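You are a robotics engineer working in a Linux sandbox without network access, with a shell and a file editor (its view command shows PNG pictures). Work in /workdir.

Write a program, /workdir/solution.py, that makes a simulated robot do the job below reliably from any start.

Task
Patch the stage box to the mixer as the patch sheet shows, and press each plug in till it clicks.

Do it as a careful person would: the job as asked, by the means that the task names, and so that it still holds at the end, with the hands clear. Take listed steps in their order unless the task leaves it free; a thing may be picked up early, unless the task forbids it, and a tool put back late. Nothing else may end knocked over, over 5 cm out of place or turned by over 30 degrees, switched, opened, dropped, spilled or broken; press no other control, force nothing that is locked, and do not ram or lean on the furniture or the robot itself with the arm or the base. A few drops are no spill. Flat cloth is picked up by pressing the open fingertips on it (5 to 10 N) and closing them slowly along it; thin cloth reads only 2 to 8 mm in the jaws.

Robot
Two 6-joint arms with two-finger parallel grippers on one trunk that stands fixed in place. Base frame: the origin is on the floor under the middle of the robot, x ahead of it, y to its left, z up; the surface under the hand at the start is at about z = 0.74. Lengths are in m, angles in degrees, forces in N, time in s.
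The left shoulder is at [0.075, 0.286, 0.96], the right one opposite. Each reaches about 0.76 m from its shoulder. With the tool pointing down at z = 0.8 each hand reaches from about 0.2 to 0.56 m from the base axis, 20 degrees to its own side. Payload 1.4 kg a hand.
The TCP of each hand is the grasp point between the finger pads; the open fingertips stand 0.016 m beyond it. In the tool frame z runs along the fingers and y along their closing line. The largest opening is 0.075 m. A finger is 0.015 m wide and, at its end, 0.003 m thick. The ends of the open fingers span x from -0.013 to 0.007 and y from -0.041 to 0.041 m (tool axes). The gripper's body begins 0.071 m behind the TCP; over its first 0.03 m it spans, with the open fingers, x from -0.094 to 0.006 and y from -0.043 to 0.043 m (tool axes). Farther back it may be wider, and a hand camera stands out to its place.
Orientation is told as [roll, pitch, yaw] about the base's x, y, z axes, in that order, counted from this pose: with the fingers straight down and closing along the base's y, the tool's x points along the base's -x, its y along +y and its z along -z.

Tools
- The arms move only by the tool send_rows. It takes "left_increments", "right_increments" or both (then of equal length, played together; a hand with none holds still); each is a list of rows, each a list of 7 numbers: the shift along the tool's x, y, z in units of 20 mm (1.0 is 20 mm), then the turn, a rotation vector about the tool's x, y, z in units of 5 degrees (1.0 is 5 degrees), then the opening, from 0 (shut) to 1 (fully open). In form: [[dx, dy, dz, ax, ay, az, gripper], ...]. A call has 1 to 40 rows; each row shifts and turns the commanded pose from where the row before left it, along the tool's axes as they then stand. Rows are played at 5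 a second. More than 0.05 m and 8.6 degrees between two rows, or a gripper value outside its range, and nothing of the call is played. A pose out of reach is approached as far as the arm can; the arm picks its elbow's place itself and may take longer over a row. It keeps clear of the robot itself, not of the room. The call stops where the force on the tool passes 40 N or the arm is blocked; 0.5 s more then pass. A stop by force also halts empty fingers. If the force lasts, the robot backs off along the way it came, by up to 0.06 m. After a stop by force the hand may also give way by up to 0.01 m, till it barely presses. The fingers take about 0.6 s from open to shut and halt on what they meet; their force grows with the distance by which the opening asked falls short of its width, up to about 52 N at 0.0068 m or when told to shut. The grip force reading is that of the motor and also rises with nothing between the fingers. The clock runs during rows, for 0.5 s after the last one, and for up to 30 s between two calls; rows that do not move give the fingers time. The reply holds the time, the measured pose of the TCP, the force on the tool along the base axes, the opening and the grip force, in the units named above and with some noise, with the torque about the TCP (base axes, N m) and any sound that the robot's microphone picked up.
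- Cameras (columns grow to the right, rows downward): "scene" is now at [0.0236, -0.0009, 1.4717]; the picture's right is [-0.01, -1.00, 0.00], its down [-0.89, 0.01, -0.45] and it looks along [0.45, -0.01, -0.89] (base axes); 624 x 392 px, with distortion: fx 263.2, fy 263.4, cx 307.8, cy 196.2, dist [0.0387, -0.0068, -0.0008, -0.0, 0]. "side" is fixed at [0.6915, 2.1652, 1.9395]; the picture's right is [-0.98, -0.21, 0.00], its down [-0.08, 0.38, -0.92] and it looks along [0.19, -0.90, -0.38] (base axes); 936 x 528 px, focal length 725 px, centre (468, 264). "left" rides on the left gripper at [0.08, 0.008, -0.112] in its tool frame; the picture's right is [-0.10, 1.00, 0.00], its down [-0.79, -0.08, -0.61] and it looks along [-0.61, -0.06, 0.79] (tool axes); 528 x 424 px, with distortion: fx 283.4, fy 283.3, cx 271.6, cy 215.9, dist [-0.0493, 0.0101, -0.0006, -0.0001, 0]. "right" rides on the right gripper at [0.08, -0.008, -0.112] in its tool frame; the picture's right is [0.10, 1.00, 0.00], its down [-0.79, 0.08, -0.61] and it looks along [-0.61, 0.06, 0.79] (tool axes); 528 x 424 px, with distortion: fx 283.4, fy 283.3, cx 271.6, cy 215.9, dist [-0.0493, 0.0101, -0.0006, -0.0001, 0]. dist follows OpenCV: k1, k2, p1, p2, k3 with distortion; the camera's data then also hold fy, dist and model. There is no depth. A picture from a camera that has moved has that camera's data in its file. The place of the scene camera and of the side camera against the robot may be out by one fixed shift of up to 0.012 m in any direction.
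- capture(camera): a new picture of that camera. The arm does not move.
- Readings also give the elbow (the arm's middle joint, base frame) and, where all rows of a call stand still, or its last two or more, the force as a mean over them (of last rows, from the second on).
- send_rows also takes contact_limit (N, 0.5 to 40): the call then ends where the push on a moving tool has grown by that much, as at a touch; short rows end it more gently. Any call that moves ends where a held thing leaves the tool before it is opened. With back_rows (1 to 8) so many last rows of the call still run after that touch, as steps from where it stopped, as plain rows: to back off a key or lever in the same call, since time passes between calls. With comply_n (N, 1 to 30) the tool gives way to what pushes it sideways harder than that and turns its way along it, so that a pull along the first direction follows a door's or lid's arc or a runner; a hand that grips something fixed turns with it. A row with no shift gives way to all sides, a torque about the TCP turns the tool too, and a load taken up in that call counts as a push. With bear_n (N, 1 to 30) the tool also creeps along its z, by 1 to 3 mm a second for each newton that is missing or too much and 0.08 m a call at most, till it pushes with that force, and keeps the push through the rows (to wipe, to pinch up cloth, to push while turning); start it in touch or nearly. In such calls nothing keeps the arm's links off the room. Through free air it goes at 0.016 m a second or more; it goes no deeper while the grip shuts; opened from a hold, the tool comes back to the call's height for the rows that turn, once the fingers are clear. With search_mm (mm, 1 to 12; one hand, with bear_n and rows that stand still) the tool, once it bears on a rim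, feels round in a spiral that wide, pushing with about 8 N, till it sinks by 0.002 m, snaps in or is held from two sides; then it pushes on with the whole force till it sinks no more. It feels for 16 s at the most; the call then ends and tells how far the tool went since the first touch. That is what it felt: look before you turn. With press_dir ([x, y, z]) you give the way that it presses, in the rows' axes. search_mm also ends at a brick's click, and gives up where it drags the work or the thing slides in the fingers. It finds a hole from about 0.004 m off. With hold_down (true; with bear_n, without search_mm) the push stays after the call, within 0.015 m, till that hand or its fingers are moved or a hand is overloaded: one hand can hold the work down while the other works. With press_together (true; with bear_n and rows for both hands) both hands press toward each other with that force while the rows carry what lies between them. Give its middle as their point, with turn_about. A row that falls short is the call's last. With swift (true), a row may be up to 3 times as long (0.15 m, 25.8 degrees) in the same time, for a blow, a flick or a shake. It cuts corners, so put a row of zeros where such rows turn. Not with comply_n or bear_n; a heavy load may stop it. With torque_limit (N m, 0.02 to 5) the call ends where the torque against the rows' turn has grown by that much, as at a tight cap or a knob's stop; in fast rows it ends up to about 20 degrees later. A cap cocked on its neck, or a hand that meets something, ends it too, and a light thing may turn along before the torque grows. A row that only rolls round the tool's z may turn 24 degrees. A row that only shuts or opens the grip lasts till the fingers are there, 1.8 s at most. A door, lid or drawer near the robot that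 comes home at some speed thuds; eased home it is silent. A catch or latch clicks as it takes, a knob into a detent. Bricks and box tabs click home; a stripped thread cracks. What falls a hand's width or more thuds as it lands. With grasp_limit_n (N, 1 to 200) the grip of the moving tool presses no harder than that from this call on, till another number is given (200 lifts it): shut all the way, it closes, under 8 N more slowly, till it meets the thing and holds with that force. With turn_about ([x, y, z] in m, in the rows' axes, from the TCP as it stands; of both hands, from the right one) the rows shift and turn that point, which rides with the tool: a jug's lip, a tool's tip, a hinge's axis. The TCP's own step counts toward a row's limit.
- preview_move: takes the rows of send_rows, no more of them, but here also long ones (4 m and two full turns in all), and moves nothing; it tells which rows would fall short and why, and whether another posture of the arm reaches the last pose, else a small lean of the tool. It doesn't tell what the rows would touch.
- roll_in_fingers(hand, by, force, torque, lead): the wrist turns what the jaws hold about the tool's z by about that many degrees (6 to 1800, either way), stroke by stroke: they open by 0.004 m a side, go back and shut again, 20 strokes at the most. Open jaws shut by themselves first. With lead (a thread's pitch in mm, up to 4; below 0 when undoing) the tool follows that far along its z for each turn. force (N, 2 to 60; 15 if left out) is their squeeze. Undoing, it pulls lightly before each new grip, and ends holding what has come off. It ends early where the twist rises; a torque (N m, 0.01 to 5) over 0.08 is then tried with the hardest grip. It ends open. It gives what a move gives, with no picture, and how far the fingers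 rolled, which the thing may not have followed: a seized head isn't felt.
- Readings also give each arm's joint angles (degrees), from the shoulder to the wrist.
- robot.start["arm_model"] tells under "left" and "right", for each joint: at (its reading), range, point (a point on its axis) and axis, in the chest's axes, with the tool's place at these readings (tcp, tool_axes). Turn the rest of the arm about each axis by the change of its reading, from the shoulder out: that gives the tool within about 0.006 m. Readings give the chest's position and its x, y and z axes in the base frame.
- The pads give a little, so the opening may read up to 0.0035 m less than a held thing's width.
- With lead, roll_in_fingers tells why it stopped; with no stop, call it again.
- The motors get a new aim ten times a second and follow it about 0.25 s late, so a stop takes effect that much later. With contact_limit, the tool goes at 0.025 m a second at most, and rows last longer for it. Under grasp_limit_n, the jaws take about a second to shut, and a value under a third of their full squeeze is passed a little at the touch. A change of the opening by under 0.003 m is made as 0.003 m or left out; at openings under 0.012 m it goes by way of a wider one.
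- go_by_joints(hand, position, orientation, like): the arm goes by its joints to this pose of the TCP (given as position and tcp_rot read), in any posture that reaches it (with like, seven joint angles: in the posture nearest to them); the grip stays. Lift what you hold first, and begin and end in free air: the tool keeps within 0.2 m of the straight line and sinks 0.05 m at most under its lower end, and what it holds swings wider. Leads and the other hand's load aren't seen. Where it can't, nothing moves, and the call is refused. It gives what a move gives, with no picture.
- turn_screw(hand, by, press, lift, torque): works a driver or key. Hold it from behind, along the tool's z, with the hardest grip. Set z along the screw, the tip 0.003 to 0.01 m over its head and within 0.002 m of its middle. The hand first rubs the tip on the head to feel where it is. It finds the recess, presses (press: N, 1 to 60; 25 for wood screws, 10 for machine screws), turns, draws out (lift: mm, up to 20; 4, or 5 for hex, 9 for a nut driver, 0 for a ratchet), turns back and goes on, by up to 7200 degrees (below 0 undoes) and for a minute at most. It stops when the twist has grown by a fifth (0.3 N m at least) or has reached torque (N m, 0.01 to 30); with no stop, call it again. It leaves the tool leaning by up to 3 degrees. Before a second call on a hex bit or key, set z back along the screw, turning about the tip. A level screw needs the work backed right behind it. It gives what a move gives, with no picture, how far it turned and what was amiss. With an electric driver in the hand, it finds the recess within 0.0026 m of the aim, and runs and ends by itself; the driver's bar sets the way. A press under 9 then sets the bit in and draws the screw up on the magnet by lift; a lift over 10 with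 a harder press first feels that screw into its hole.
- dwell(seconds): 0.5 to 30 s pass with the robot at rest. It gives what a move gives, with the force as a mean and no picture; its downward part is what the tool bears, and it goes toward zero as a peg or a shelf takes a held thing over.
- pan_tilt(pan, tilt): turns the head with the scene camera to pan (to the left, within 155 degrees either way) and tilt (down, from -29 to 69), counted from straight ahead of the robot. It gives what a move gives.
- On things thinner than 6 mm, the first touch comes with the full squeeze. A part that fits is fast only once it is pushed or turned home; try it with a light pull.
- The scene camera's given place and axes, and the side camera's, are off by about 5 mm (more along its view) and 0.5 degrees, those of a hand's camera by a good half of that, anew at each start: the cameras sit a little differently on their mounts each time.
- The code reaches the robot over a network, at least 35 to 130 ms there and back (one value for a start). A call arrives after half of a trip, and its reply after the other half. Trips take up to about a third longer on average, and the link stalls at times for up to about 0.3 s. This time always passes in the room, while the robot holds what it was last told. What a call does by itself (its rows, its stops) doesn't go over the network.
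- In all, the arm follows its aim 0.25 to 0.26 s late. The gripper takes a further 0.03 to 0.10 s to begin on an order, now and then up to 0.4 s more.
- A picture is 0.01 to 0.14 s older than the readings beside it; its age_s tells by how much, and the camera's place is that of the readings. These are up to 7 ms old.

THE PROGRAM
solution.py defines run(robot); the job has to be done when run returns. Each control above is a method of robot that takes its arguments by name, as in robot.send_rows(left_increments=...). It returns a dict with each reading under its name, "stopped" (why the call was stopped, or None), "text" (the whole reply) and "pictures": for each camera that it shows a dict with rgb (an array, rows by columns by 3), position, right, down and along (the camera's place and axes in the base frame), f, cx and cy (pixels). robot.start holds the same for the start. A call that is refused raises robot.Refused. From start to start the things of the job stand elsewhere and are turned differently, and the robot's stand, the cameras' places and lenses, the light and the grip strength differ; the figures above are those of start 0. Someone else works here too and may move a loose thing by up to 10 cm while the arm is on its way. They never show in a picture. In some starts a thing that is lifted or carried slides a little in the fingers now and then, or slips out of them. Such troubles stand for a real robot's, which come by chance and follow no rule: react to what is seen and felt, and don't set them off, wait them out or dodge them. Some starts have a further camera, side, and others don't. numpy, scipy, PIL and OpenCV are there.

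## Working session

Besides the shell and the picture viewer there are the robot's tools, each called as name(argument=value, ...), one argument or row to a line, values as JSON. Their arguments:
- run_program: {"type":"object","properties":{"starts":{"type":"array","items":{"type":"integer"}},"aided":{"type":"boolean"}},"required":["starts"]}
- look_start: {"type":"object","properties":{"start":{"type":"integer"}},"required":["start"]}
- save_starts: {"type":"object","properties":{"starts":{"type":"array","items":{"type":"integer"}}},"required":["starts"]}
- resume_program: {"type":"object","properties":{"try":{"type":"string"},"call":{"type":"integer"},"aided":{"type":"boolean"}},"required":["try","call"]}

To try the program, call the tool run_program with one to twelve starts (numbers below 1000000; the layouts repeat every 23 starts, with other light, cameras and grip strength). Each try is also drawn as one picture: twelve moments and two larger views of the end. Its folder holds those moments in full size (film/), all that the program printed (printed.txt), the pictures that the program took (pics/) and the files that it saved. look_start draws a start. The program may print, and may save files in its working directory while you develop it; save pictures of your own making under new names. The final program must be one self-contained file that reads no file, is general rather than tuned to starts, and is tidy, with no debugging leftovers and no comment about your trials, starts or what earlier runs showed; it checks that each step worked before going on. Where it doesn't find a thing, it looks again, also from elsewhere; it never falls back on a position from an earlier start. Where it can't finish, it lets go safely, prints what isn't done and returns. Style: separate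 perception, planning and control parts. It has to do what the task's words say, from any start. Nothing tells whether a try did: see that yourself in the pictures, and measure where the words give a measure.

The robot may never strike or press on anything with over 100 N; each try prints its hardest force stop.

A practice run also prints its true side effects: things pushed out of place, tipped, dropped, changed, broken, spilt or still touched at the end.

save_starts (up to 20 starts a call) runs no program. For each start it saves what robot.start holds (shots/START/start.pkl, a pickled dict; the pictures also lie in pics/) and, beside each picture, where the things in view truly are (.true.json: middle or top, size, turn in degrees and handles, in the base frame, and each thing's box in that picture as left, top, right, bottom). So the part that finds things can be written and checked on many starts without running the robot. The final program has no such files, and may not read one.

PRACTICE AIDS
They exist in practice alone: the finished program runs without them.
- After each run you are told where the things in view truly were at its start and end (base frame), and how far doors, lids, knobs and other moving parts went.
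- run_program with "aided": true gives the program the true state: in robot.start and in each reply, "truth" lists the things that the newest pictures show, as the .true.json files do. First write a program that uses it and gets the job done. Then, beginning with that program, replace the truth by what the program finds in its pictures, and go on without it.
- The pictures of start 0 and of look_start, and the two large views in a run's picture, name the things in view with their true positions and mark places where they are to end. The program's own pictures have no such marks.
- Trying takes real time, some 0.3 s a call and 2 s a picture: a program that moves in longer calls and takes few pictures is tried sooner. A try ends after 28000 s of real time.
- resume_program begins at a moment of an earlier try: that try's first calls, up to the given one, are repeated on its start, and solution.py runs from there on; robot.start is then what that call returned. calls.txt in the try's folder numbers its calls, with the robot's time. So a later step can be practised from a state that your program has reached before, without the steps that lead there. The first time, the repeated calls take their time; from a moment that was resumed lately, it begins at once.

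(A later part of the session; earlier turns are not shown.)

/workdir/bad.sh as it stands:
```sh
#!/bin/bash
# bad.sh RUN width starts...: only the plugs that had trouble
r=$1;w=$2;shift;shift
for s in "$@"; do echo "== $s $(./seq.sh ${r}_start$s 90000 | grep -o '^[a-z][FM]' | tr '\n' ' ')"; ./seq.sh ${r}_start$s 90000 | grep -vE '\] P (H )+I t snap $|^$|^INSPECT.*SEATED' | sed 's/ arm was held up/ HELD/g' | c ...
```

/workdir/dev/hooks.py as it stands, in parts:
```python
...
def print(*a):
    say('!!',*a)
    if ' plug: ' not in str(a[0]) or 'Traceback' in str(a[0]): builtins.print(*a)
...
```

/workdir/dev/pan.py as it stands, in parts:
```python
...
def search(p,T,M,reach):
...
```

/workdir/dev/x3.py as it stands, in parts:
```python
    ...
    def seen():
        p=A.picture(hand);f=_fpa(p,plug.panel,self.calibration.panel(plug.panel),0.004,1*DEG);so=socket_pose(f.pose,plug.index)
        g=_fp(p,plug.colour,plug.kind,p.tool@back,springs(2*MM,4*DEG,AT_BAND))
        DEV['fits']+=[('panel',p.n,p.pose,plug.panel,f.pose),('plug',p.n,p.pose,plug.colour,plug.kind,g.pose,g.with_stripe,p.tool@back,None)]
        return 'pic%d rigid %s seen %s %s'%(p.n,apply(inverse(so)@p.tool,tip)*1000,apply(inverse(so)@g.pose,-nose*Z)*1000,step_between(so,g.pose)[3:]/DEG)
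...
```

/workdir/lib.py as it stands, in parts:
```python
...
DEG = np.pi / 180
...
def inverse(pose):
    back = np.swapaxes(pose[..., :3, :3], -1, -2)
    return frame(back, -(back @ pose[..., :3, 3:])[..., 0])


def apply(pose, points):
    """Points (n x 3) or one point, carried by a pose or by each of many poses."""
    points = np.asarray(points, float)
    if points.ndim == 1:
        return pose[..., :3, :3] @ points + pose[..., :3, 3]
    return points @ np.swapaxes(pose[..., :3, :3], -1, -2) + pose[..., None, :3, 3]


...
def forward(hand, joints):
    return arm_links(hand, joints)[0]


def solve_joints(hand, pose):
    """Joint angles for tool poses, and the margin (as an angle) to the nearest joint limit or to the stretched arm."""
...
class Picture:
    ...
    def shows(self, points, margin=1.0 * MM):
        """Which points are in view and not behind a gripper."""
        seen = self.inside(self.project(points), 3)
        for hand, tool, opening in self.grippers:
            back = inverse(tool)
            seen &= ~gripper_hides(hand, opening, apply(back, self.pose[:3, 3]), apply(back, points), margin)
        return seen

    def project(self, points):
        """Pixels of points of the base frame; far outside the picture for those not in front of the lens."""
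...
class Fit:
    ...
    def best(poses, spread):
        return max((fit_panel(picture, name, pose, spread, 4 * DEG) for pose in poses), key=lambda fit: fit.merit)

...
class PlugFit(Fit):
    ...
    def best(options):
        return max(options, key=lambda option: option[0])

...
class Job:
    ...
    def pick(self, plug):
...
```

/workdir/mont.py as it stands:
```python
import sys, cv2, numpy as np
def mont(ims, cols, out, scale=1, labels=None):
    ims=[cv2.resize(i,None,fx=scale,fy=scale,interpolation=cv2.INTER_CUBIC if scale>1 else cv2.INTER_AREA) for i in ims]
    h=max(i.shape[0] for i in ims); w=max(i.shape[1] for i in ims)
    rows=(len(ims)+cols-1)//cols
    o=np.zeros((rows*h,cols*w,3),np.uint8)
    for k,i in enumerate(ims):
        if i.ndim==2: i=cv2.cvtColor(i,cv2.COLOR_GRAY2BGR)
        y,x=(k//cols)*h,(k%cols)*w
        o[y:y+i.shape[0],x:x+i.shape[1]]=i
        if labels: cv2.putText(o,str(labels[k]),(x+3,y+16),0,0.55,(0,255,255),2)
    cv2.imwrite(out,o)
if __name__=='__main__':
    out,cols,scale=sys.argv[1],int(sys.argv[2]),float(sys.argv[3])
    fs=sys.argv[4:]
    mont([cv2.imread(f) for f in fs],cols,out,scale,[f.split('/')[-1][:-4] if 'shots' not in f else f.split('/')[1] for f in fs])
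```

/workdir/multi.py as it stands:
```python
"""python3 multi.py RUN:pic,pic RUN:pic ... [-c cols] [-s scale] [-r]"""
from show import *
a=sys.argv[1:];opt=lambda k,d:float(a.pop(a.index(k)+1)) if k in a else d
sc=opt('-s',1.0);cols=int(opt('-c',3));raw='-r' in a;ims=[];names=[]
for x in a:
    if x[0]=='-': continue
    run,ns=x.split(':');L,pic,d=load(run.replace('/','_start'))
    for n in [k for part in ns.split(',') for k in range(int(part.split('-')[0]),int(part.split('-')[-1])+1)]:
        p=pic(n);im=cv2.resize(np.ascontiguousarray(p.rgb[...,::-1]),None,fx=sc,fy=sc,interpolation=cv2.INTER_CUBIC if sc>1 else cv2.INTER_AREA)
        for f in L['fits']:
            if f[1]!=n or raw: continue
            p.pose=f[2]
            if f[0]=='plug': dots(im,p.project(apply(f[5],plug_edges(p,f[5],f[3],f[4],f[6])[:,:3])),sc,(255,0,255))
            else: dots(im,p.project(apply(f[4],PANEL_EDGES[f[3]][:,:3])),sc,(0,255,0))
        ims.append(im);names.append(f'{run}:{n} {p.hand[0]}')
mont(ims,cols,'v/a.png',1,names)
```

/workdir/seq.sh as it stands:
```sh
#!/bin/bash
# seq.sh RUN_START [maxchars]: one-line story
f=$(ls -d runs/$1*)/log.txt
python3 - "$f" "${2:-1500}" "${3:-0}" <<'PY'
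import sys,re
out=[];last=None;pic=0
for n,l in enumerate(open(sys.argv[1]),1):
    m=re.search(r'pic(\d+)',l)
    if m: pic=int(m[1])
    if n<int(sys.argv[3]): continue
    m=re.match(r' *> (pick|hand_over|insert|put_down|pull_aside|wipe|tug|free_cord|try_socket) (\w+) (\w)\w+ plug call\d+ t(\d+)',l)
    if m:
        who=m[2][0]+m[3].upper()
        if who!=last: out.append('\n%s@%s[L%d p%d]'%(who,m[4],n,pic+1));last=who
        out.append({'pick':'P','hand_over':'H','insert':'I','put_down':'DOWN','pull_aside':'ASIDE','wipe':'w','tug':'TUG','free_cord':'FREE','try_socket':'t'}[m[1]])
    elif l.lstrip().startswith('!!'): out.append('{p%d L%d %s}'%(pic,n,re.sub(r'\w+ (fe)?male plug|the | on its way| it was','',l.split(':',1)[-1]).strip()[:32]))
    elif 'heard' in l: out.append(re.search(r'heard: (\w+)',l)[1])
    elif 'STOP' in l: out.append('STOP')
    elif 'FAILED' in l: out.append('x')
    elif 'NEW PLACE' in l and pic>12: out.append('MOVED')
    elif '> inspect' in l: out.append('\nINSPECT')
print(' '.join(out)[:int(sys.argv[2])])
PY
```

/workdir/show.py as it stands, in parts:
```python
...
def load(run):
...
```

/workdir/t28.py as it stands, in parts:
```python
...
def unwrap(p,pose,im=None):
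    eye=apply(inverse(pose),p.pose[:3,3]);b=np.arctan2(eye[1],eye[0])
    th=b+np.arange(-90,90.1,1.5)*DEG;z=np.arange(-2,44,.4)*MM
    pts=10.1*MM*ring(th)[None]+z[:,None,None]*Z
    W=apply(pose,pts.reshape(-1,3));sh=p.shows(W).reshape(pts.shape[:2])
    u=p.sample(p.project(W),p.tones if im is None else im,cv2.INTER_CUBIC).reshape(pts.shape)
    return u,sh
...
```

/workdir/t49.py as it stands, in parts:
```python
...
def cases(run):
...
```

View /workdir/v/a.png

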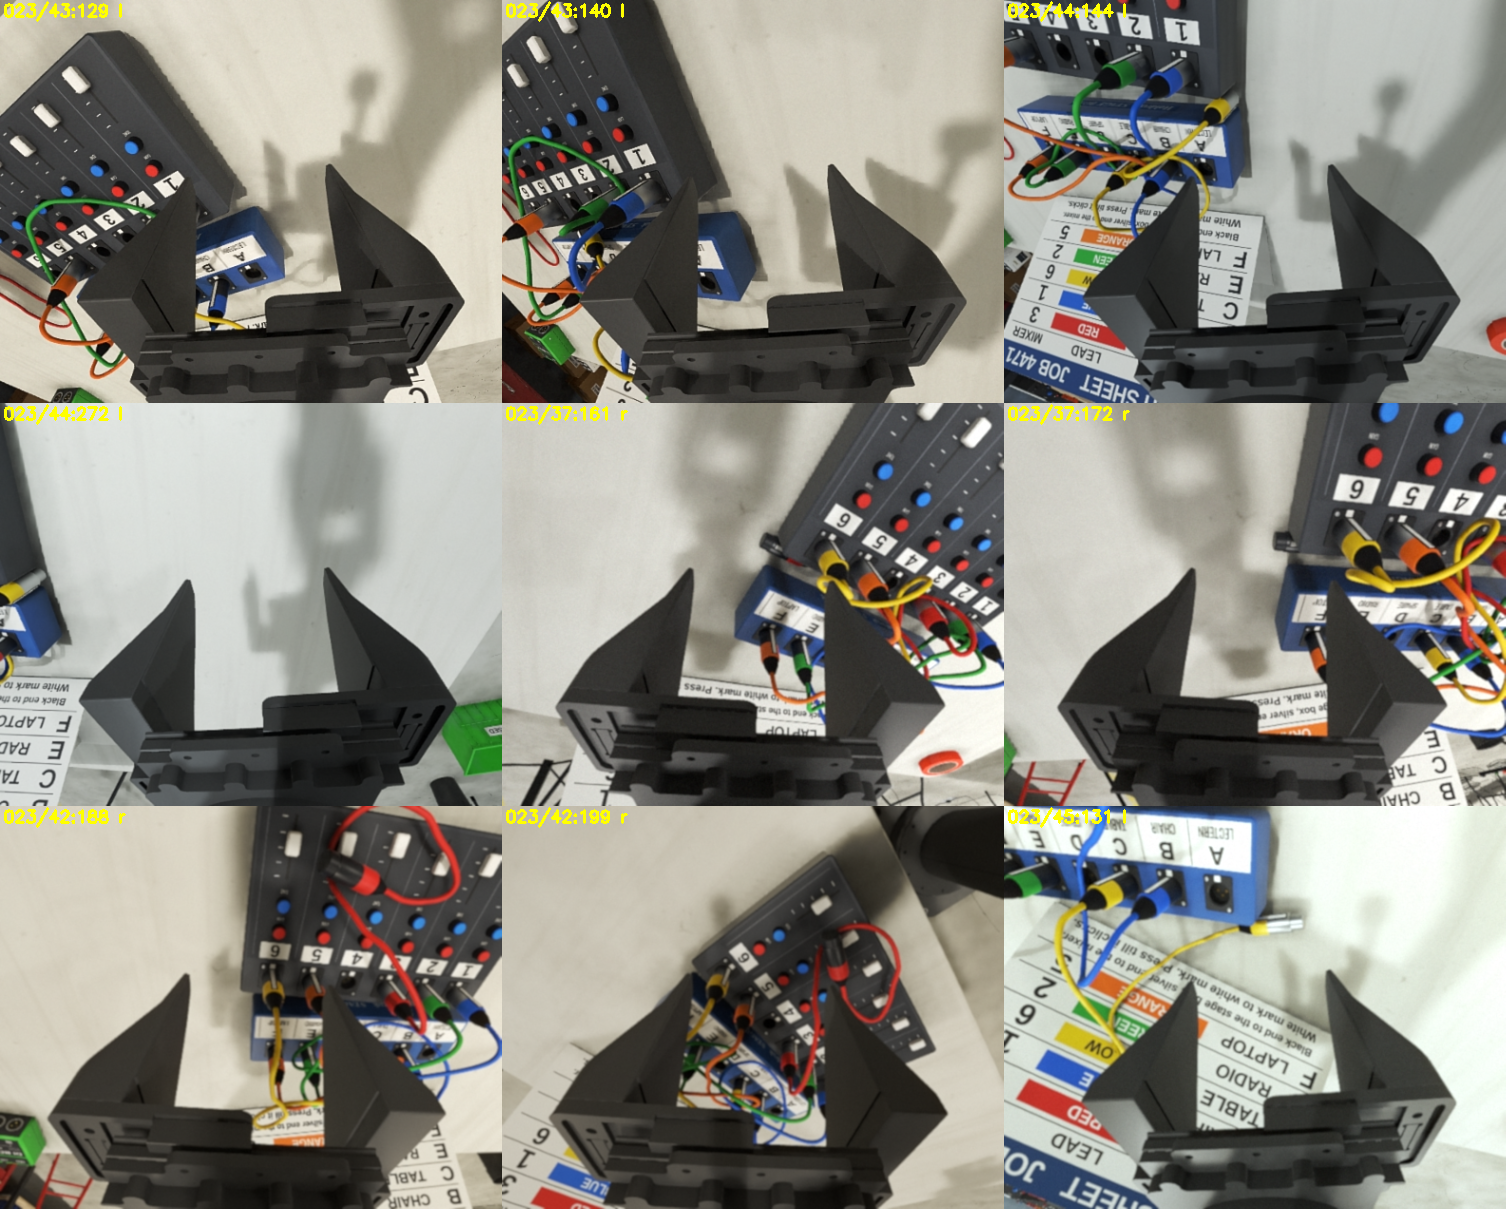

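```bash
cd /workdir && cat > t50.py <<'E'
from t49 import *
rows=[]
for r in ['020_start%d'%s for s in range(24,36)]+['023_start%d'%s for s in list(range(36,47))+[50]]:
    L,pic,d=load(r);lines=open(d+'/log.txt').read().split('\n');seen=[];ev=[];n=0
    for l in lines:
        m=re.search(r'pic(\d+)',l)
        if m: n=int(m[1])
        if 'scan pic' in l:
            for k,v in re.findall(r'(\w\w)\[([^\]]*)\]',l): seen.append((n,k,np.array(v.split(),float)/1000))
        m=re.match(r' *> (pick|hand_over|tug|free_cord|put_down) (\w)\w+ (\w)\w+ plug',l)
        if m: ev.append((n,m[2]+m[3],m[1][0].upper()))
    for c in cases(r):
        if c['second']: continue
        k=c['col'][0]+'mf'[c['kind']=='male'];b=[s for s in seen if s[1]==k and s[0]<c['n']];a=[s for s in seen if s[1]==k and s[0]>c['n']]
        if not a or not b: continue
        S=c['P'][:3,3];M=inverse(L['panels']['mixer']);db,da=(np.linalg.norm((x[2]-S)[:2]) for x in (b[-1],a[0]))
        q0,q1=(solve_joints(c['h'],c[k])[0] for k in ('T0','T1'));T=forward(c['h'],q0+np.linspace(0,1,30)[:,None]*(q1-q0))
        aa=apply(inverse(T),c['A'][None])[:,0];phi=np.unwrap(np.arctan2(aa[:,1],-aa[:,0]))/DEG
        rows.append((c['col'][0]+c['kind'][0],r[-2:],c['n'],c['h'][0],''.join(e[2] for e in ev if e[1]==c['col'][0]+c['kind'][0] and e[0]<=c['n']),round(db*100),round(da*100),round(np.linalg.norm(a[0][2]-b[-1][2])*100),(apply(M,a[0][2])*100).round().astype(int)[:2],int(phi[0]),int(phi[-1])))
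for k in sorted({r[0] for r in rows}): print(k,'moved',sorted(r[7] for r in rows if r[0]==k))
for r in sorted(rows,key=lambda r:r[:3]):
    if r[7]>=12: print(*r)
E
python3 t50.py
```

```text
bf moved [1, 1, 2, 2, 2, 2, 2, 2, 3, 3, 11]
bm moved [0, 1, 1, 1, 1, 1, 1, 1, 2, 2, 3, 5, 21]
gf moved [1, 1, 1, 1, 1, 2, 3, 5, 5, 7, 7]
gm moved [2, 2, 2, 3, 3, 4, 4, 4, 5, 6, 9]
of moved [6, 7, 8, 9, 9, 10, 10, 15, 17, 20, 31]
om moved [1, 7, 9, 9, 10, 10, 12, 13, 13]
rf moved [0, 7, 14, 16, 16, 17, 19, 20, 37]
rm moved [5, 5, 5, 6, 6, 6, 7, 8, 9, 14, 55]
yf moved [4, 4, 5, 9, 11, 14, 15, 17, 18, 18, 18, 21, 25, 27, 32]
ym moved [3, 3, 31]
bm 41 29 r PHH 20 7 21 [-5  6] -108 -208
of 25 121 r PH 42 29 20 [-1 20] -109 -244
of 34 145 r PHPPH 50 35 15 [-7 18] -78 -247
of 39 166 l PP 42 30 17 [ 2 17] -45 -236
of 46 141 r PHH 59 31 31 [15  3] -98 -272
om 37 77 r PH 43 30 13 [-2 24] -7 103
om 43 92 l PHH 45 37 13 [-3 30] 55 117
om 45 79 r PH 44 33 12 [-1 27] -67 -273
rf 24 121 l PH 49 36 14 [  2 -17] 56 273
rf 25 153 l PH 54 33 20 [  1 -18] -153 -88
rf 28 170 l PH 55 38 17 [ -8 -23] 99 256
rf 32 111 l PH 44 29 16 [  4 -17] 83 271
rf 33 155 l PH 48 12 37 [-16  13] 90 279
rf 34 110 l PH 51 32 19 [  2 -21] 88 268
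rf 35 141 l PH 49 34 16 [ -1 -22] 105 277
rm 26 206 l PH 38 20 55 [-4 21] 43 37
rm 41 142 r PHH 34 22 14 [ -2 -19] -29 -114
yf 28 198 r PH 48 34 15 [-9 30] -148 -229
yf 31 229 r PH 45 27 18 [ 1 28] -137 -261
yf 35 177 r PHHH 44 26 18 [ 2 25] -148 -254
yf 36 198 r PH 40 22 18 [10 25] -40 -264
yf 37 105 r PH 45 28 17 [-2 28] 107 103
yf 41 205 r PH 42 28 14 [ 2 30] -65 -280
yf 42 122 r PH 46 21 27 [ 4 24] -90 -250
yf 43 121 r PH 24 8 25 [ 4 -2] -14 -242
yf 45 116 r PHHH 43 14 32 [14 16] -82 -266
yf 50 119 r PH 44 23 21 [ 2 25] -60 -245
ym 32 259 r PHHH 58 27 31 [ 1 16] -69 60
```

```bash
cd /workdir && sed -n 28,108p runs/023_start41/log.txt | grep -E "scan|picks|next_hand|study|FAILED|heard|> " | uniq | cut -c1-150 | head -24; grep -n "JOINT_LOW" src/10_geometry.py | head -2;  python3 multi.py 023/41:17,20,21,25,28,29 023/43:117,118,121 -r -s 0.8
```

```text
 scan pic15 ym[406 307 750] yf[395 356 751] om[422 203 750] of[425 253 750] bf[256 140 750]
 scan pic16 rm[ 254 -460  752] rf[ 250 -410  753] gf[ 392 -321  750] gm[ 413 -367  750]
 scan pic17 bf[255 140 751] bm[261  90 750]
> pick blue male plug call82 t137 cpu21
 > locate blue male plug call82 t137 cpu21
  scan pic18 bf[259 135 752] bm[265  85 751]
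 picks ['3.1 right R37 b85 f2 o38', '3.1 left R37 b85 f2 o38']
 study_grasp right R38 b87 f1 w18.1
> hand_over blue male plug call100 t169 cpu29
 next_hand_over N6 b-120 f-120 at [316. -24. 955.] gap 12
 study_grasp right R38 b87 f1 w18.1
 study_grasp left N6 b-122 f-116 w18.2
> hand_over blue male plug call118 t195 cpu31
 next_hand_over R34 b32 f-15 at [320. 285. 896.] gap 10
 study_grasp left N7 b-123 f-114 w18.2
 study_grasp right R34 b31 f-17 w18.4
> insert blue male plug call155 t249 cpu32
 > try_socket blue male plug call164 t266 cpu32
  study_grasp right R34 b31 f-17 w18.4
  study_grasp right R34 b32 f-19 w18.4
  > drive_home blue male plug call182 t282 cpu34
   #185 right {} t286 F [-1.1 -0.6 18.6] w 0.0184   ['heard: snap']
> pick blue female plug call189 t291 cpu34
 > locate blue female plug call189 t291 cpu34
81:JOINT_LOW = np.array([-148, -88, 2, -88, 2, -118]) * DEG
134:    margin = np.minimum(joints - JOINT_LOW, JOINT_HIGH - joints).min(-1)
```

View /workdir/v/a.png

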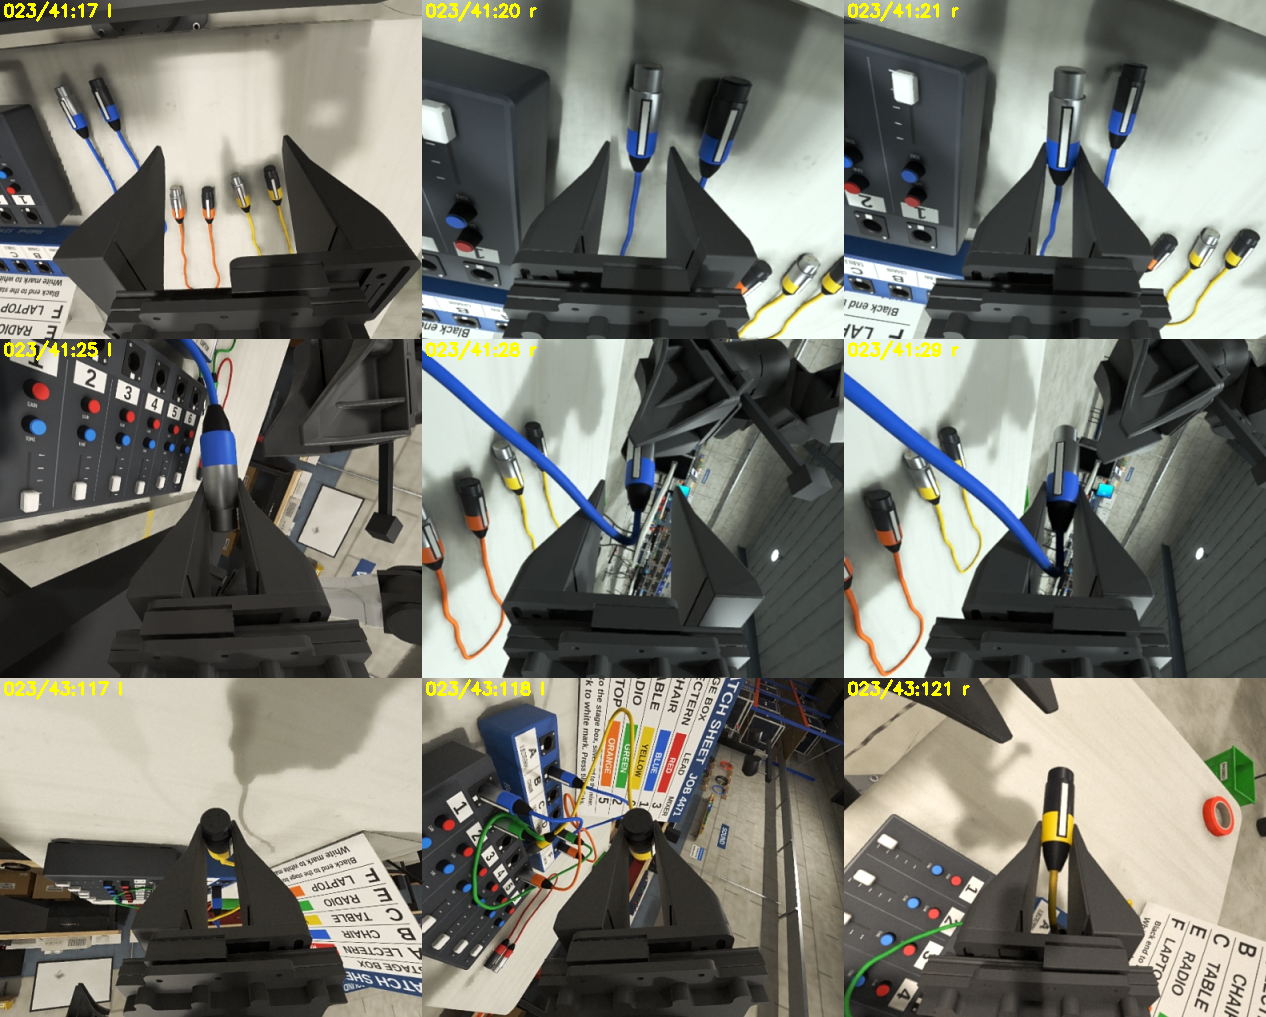

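```bash
cd /workdir && sed -n 521,560p runs/023_start37/log.txt | grep -E "scan|picks|next_hand|study|FAILED|heard|lag|> " | uniq | cut -c1-150 | head -12; N=3 ./bad.sh 023 200 40;  python3 multi.py 023/37:129,132,133,136,137 023/40:110,111,112,113 -r -s 0.8
```

```text
> pick red male plug call694 t969 cpu96
 > locate red male plug call694 t969 cpu96
  scan pic129 rm[ 468 -196  755]
  scan pic130 rf[ 449 -187  751] rm[ 475 -193  747]
 picks ['2.7 right N5 b-102 f-159 o29', '3.0 right N4 b-114 f-159 o29']
 study_grasp right N5 b-102 f-166 w18.3
> hand_over red male plug call712 t997 cpu101
 next_hand_over R32 b19 f0 at [ 474. -293.  986.] gap 9
 follow lag [-2.1  3.9 -7.6] F [ 1.3  1.1 -0.9]
 study_grasp right N5 b-103 f179 w18.3
 follow lag [ 6.9  6.5 -2.9] F [-0.1  2.6  0.5]
 next_hand_over R32 b19 f15 at [ 433. -271.  983.] gap 11
== 40 bM bF gM gF oM oF yF yM rM rF 
yF@704[L459 p103] P H I t t {p121 L610 right hand did not get to its pl} H x {p121 L620 right HELD} FREE H x {p121 L632 right HELD} FREE TUG DOWN x {p121 L644 right HELD} FREE H x {p121 L656 right HEL
yM@1082[L925 p122] P H I t x t snap 
```

View /workdir/v/a.png

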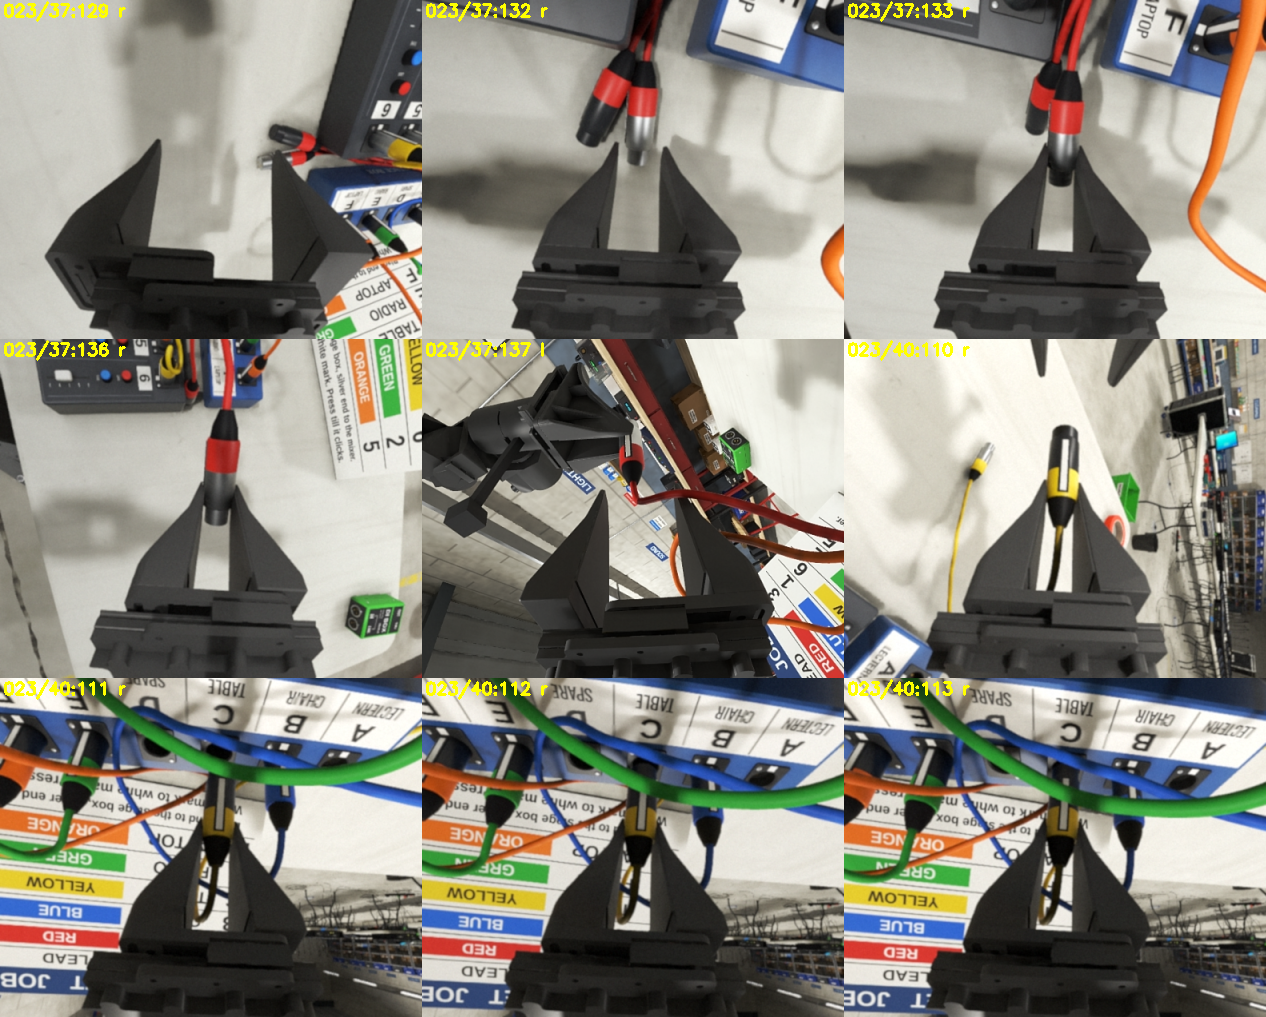

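```bash
cd /workdir && cat > t51.py <<'E'
from show import *
ims=[];names=[]
for r in ['020_start%d'%s for s in range(24,36)]+['023_start%d'%s for s in list(range(36,47))]:
    L,pic,d=load(r);lines=open(d+'/log.txt').read();n1=int(__import__('re').search(r'> pick.*?pic(\d+)',lines,16)[1])
    M=[f for f in L['fits'] if f[0]=='panel' and f[3]=='mixer'][0][4];c=M[:3,3]
    xs=c[0]+0.24-np.arange(200)*0.0022;ys=c[1]+0.5-np.arange(420)*0.0022
    P=np.stack(np.broadcast_arrays(xs[:,None],ys[None],0.744),-1).reshape(-1,3);best=np.zeros(len(P));out=np.zeros((len(P),3),np.uint8)
    for n in range(1,n1+1):
        p=pic(n);v=p.pose[:3,3]-P;w=p.shows(P)*v[:,2]/np.linalg.norm(v,axis=1)**3;px=p.project(P).astype(np.float32)
        col=cv2.remap(cv2.GaussianBlur(np.ascontiguousarray(p.rgb[...,::-1]),(0,0),0.7),px[:,0].reshape(200,420),px[:,1].reshape(200,420),1).reshape(-1,3);m=w>best;out[m]=col[m];best[m]=w[m]
    ims.append(out.reshape(200,420,3));names.append(r[-2:])
mont(ims,4,'v/a.png',1,names)
E
python3 t51.py
```

```text
(no output)
```

View /workdir/v/a.png

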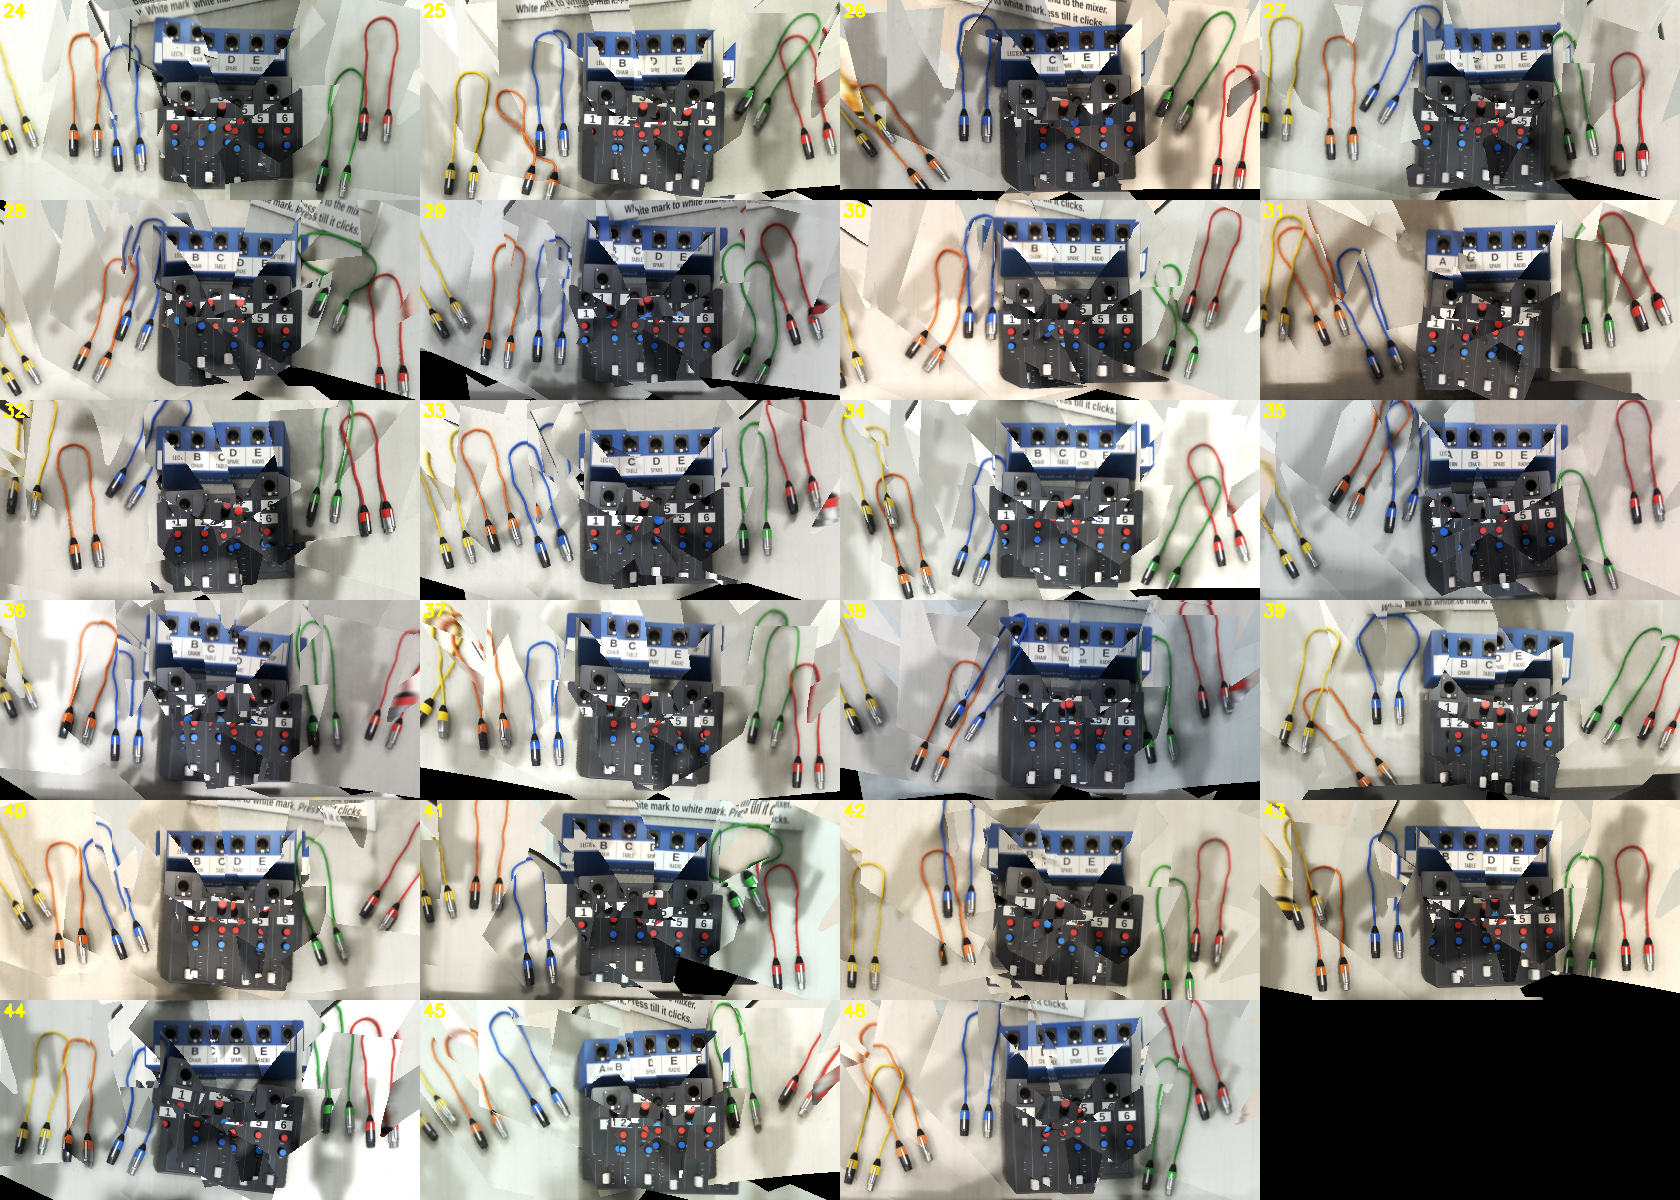

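```bash
cd /workdir && cat > tab.sh <<'E'
#!/bin/bash
# tab.sh RUN: compact story of each start
for d in runs/$1_start*; do r=$(basename $d); echo "${r#*start}: $(./seq.sh $r 90000 | sed -E 's/@[0-9]+\[[^]]*\]//; s/\{p[0-9]+ L[0-9]+ ([^}]*)\}/{\1}/g; s/ P H I t snap ?$//; s/\{[^}]*held up\}/!h/g; s/\{is nowhere[^}]*\}/!n/g; s/\{[^}]*did not get[^}]*\}/!g/g; s/\{[^}]*not where\}/!w/g; s/\{is not in[^}]*\}/!e/g; s/\{[^}]*missed[^}]*\}/!m/g; s/\{does not go in\}/!i/g;s/\{[^}]*no longer[^}]*\}/!l/g;s/\{no hand[^}]*\}/!c/g; s/\{[^}]*\}/!?/g; s/snap/./g; s/ //g; s/^(..)(.+)$/\1:\2/' | cut -c1-${2:-32} | head -${3:-12} | tr '\n' ' ')"; done
E
chmod +x tab.sh; ./tab.sh 020; echo; ./tab.sh 023
```

```text
24:  bF bM gF:PHHIt. gM oF:PHIx!hIt. oM:PHItMOVED!wIt. rF rM:PDOWNPH!?DOWN yF:PHIt!wIt!wIt!wDOWN yM yF:PHIt!wIt!wIt!wDOWNPHHIt!wIt!w 
25:  bF:PHthudIt. bM:P!lP!lP!lP!nPHItt. gF gM:PHItxtx!gIt. oF oM:PMOVEDHIt. rF rM yF:PHHItt. yM:PH!mHIt. IN:SPECT!?!? 
26:  bF bM gF gM oF oM:PHIt!wIt!wIt!wDOWNPHHHIt. yM yF:PHItxxxxx!wIt. rF:PHIt!gHx!hHx!hDOWN rM rF:PHIt!wIttwtwttt!iIttwxxxtwttt 
27:  gF:PxHx!hHx!hHx!hDOWNx!hHx!hHx!h bF bM gM:PHHx!hHx!hHHIx!hDOWN!?Ix!hIx! 
28:  bF bM:P!nP!nP!nP!nP!nP!n gF:PHHIt. gM oF oM:PASIDE rF rM yF yM bM 
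29:  bF:PH!lH!?H!?DOWN bM:PHIttwtwt. bF:PHItxt. gF:PHHIt. gM:PHHItxtxwxxtxwxt. oF:PH!mH!mH!mDOWNx oM:PHHHpopx!hHx!hthudHIt!wDOWN IN:SPECT!?!?!?!? gF:PHItx!wItx!wIx!hDOWNx!hIx!hIx bM:P!nPMOVED!nP!n gM:P!nP!nP!n 
30:  bF bM:P!cP!cP!cP!cP!cP!c gF:PHHIt. gM rF:PHIttwtx!gIx!?Ix!?DOWNx!hHHIt rM:P!nP!nP!nP!nPMOVED!nP!n oF:Px!hxPxxxxpoppopx!gPDOWNx!hDO 
31:  gF:PHHIt. gM:PHHIt. bF:PHHIt. bM oF oM:PHItx!wItx!wItx!wDOWNPHHItx!w rF rM:PHItx!wIt. yF:PHIt.xpopxx!wIt!wIt. IN:SPECT yM:PxHx!hHx!hHx!hDOWNPHx!hHx!hHx 
32:  gF:PHHIt. gM bF:PHIttwt!wIt. bM:P!lPHHIt. rF rM:PHx!hHx!hHx!hDOWNx!hHItxt. oF oM yF:PHItxxxxx!wItxxxxx!wItxxxxx!w yM:PHHHIt. yF:P!ePASIDEPDOWNPHHItx!wItx!wIt 
33:  bF bM gF:PHHIt. gM:PHItxtx!gItxtx!gItxtx!gDOWNPH oF:PHIx!hIt. oM:PH!mHIt. rF:PHItt. rM:PMOVEDHItMOVED!wDOWNP!nPx!hPx 
34:  bF:PHItt. bM gF:PHHIt. gM:P!ePHH!mxHSTOPx!hxPthudHIt. rF rM oF:PH!mDOWN oM yF:PHIt!wHHIt. yM IN:SPECT!?!? 
35:  bF bM gF:PHHIt. gM:PH!mH!mH!mDOWNx!hH!?HHHIt. oF oM:PHItt. rF rM yF:PHHHIt. yM:PHHHIt. IN:SPECT!?!? 

36:  bM:PHHHIt. bF:PHItttt. gM gF oM:PSTOPxpopxpopHItMOVED!wIt. IN:SPECT!?!?!? bF:P!nPMOVED!nP oF:PHIt.x gM gF yF 
37:  bM bF gM gF oM oF yF yM rM:PHItttx!gIt. rF:P!nP!nP!nP!nP!nP!nP!lP!nP!nP! IN:SPECT!? 
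38:  bM bF gM:Pxxxxpop!lPSTOPxTUG!ePASIDEP! IN:SPECTMOVED!?!? bM:P!nP!nP!n bF:P!nPx!gPx!g oM:PHHIt!wIt!wIt!wDOWN oF:PDOWNPDOWNPDOWNPDOWNPDOWNPDOW 
39:  bM:PHHIt. bF gM:PHHHIt. gF rM:PHHHIt. rF yF yM oF:P!nPIt. oM:PH!mHSTOPx!hxHSTOPx!hxxPthudM IN:SPECT!?!? 
40:  bM bF gM gF oM oF yF:PHItt!gHx!hFREEHx!hFREETUGDOW yM:PHItxt. rM rF IN:SPECT!e!? 
41:  bM:PHHIt. bF:P!nP!nP!nP!nP!nP!n gM gF:PHHIt. rM:PHHIt. rF oM:PHItt. oF yF yM bF:P!nP!nP!nP!nP!nP!?!? 
42:  gM:PHHIt. gF:PHHIt. oM oF bM:PHHIt. bF yF yM rM:PHHIt. rF:PHHHthud!eP!nP!nP!nP!nP!nP!nP 
43:  bM bF gM:PHHHIt. gF:PHHIt. oM:PHHIt. oF yF yM:P!nPHHIt. rM:PHHIt. rF IN:SPECT!?!? 
44:  bM bF:PHItt. gM gF:PHHIt. oM oF:P!e yF:PHHx!hFREEHHItt. yM:P!nP!nP!nP!nP!nP!n rM rF:PHItt. yM:P!nP!nPASIDEx 
45:  bM bF gM gF oM oF yF:PHIt!gHHIt. yM:P!n rM:PHIt!gHHIt. rF:PHIx!hFREEIt. IN:SPECT!?!? 
46:  bM bF:PHIt.x gM:PxpopxpopxHHIt. IN:SPECTMOVED!?!? gF:PDOWNPHHIt!gHHIt. oM:PHHHH!?H!?H!?DOWN oF:PHHIt. oM:PHH!mHx!hHx!hFREExDOWNx!hFREE 
50:  bM bF:PSTOPxTUG!e gM:PHx!hFREExHx!hFREETUGHIx!hFRE gF:PDOWNPHHItMOVED!wIt. oM oF yF yM rM:PHHIt. rF:PpopHItMOVED!wHHIx!hFREEIt!e IN:SPECT!? 
```

```bash
cd /workdir && for a in 37:643 45:429 45:602 46:325 40:610; do echo "== $a"; s=${a%:*}; n=${a#*:}; sed -n $((n-9)),$((n-1))p runs/023_start$s/log.txt | grep -v "study\| fit " | cut -c1-170 | tail -5; done; sed -n 611,634p runs/023_start40/log.txt | cut -c1-150
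```

```text
== 37:643
  settle [-0.5  4.4 -1.3 -0.8  0.1 -0.1]
  pic155 mixer share 0.95 n215/226 [-2.8 -3.2 -1.3 -0.1  0.5 -0.3]
  sight_socket tip [4.5 4.5 4.3] tilt [ 2.1  2.4 -2.7] F [ 2.   3.3 11.9]
  follow lag [ 0.9 -7.1 -6.1] F [2.1 3.4 7.8]
  follow FAILED lag [ -0.1 -16.7  -0.7] left miss [ -4.9 -17.3   1.    2.1  -0.8  -0.7] goal [452.3   4.5 845.7] q [35.8 49.8 63.7 54.  96.7 18.7] now [36.8 51.2 61.3 53.
== 45:429
  pic107 stage box share 0.97 n160/164 [-0.6  0.4 -0.4 -0.   0.1 -0.1]
  sight_socket tip [-0.7 -1.7  8. ] tilt [-0.7  1.6  0.4] F [-1.1  0.  -0.5]
  settle [-0.4  0.  -1.2  0.2  0.   0. ]
  pic108 stage box share 0.94 n175/187 [-0.5  0.8 -0.7  0.1  0.   0. ]
  sight_socket tip [8.3 2.9 6.8] tilt [  4.9 -14.    0.7] F [-1.1 -0.3 -0.3]
== 45:602
  sight_socket tip [-1.6  0.1  1.8] tilt [ 0.5  2.7 -3.1] F [-0.1 -0.5  0.1]
  settle [-0.7  0.1 -0.9  0.   0.3  0. ]
  pic158 mixer share 0.96 n237/246 [-0.8 -0.   0.4  0.1  0.3  0.1]
  sight_socket tip [1.7 1.7 2.9] tilt [ -0.6   0.1 180. ] F [ 2.5 -2.2  0.6]
 follow lag [-4.4  4.3 -5.5] F [-7.9  5.3 -0.2]
== 46:325
  sight_socket tip [ 1.6 -0.7  3.9] tilt [-0.6 -1.3 -0.2] F [-1.7  2.8  0.1]
  settle [ 0.6  0.4 -0.3  0.3 -0.2  0.1]
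  pic91 stage box share 0.99 n165/166 [-3.4 -2.8 -1.3 -0.7  0.2 -0.7]
  sight_socket tip [-3.   0.7  1.5] tilt [  4.1  -0.2 166.9] F [-2.8  1.1  0.3]
  follow lag [  4.6 -10.5   4.9] F [-2.8 -0.3 -0.6]
== 40:610
 > try_socket yellow female plug call585 t840 cpu83
  pic121 stage box share 0.66 n77/116 [ 4.9  5.  -0.5 -0.   0.1  0.4]
  sight_socket tip [17.9 -8.7 -2.1] tilt [  7.1 -14.7 143.9] F [ 0.1 -0.9  1.1]
  #587 right {} t842 F [-3.7 -3.5  1. ] w 0.0181   ['stops so far: 1, the hardest at 40 N']
 #588 right {} t843 F [-3.3 -2.2  1.2] w 0.0181   ['stops so far: 1, the hardest at 40 N']
> recover yellow female plug call588 t843 cpu84
> hand_over yellow female plug call588 t843 cpu84
 next_hand_over N6 b-120 f-60 at [382. 304. 959.] gap 11
 #589 right {} t846 F [-0.3 -0.4 -3.1] w 0.0181   ['stops so far: 1, the hardest at 40 N']
 #590 right {} t847 F [-4.3 -3.4 -5.4] w 0.0181   ['stops so far: 1, the hardest at 40 N']
 #591 right {} t849 F [6.9 3.2 4.6] w 0.0181   ['stops so far: 1, the hardest at 40 N']
 #592 right {} t850 F [2.1 0.1 0.5] w 0.0181   ['stops so far: 1, the hardest at 40 N']
 #593 right {} t851 F [-2.7 -1.7 -3.8] w 0.0181   ['stops so far: 1, the hardest at 40 N']
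 follow FAILED lag [  0.9 -20.1 -30.6] right miss [-145.2 -123.4 -199.2   35.3   48.4 -106.9] goal [385.3 259.6 968.6] q [ 47.5  54.7  68.8 -20.9  47.
!! yellow female plug: the right arm was held up on its way
> recover yellow female plug call594 t852 cpu85
 > free_cord yellow female plug call594 t852 cpu85
  #595 right {} t853 F [-0.6  0.1 -3.2] w 0.0181   ['stops so far: 1, the hardest at 40 N']
  follow lag [ 0.4 -2.7 -7.8] F [-0.6  0.1 -3.2]
> hand_over yellow female plug call595 t853 cpu85
 next_hand_over N6 b-100 f-60 at [515. 273. 945.] gap 14
 #596 right {} t856 F [-3.  -2.6 -3.7] w 0.0181   ['stops so far: 1, the hardest at 40 N']
 #597 right {} t858 F [-2.1 -1.4 -2.8] w 0.0181   ['stops so far: 1, the hardest at 40 N']
 #598 right {} t858 F [ 2.  -0.1  0.1] w 0.0181   ['stops so far: 1, the hardest at 40 N']
 #599 right {} t860 F [-0.3 -0.5 -2. ] w 0.0181   ['stops so far: 1, the hardest at 40 N']
 follow FAILED lag [  2.  -16.3 -18.1] right miss [-114.2 -110.5  -83.8    0.4   46.7 -101.7] goal [490.7 237.1 958.2] q [ 47.4  51.4  71.7 -20.8  84.
!! yellow female plug: the right arm was held up on its way
> recover yellow female plug call600 t860 cpu87
 > free_cord yellow female plug call600 t860 cpu87
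```

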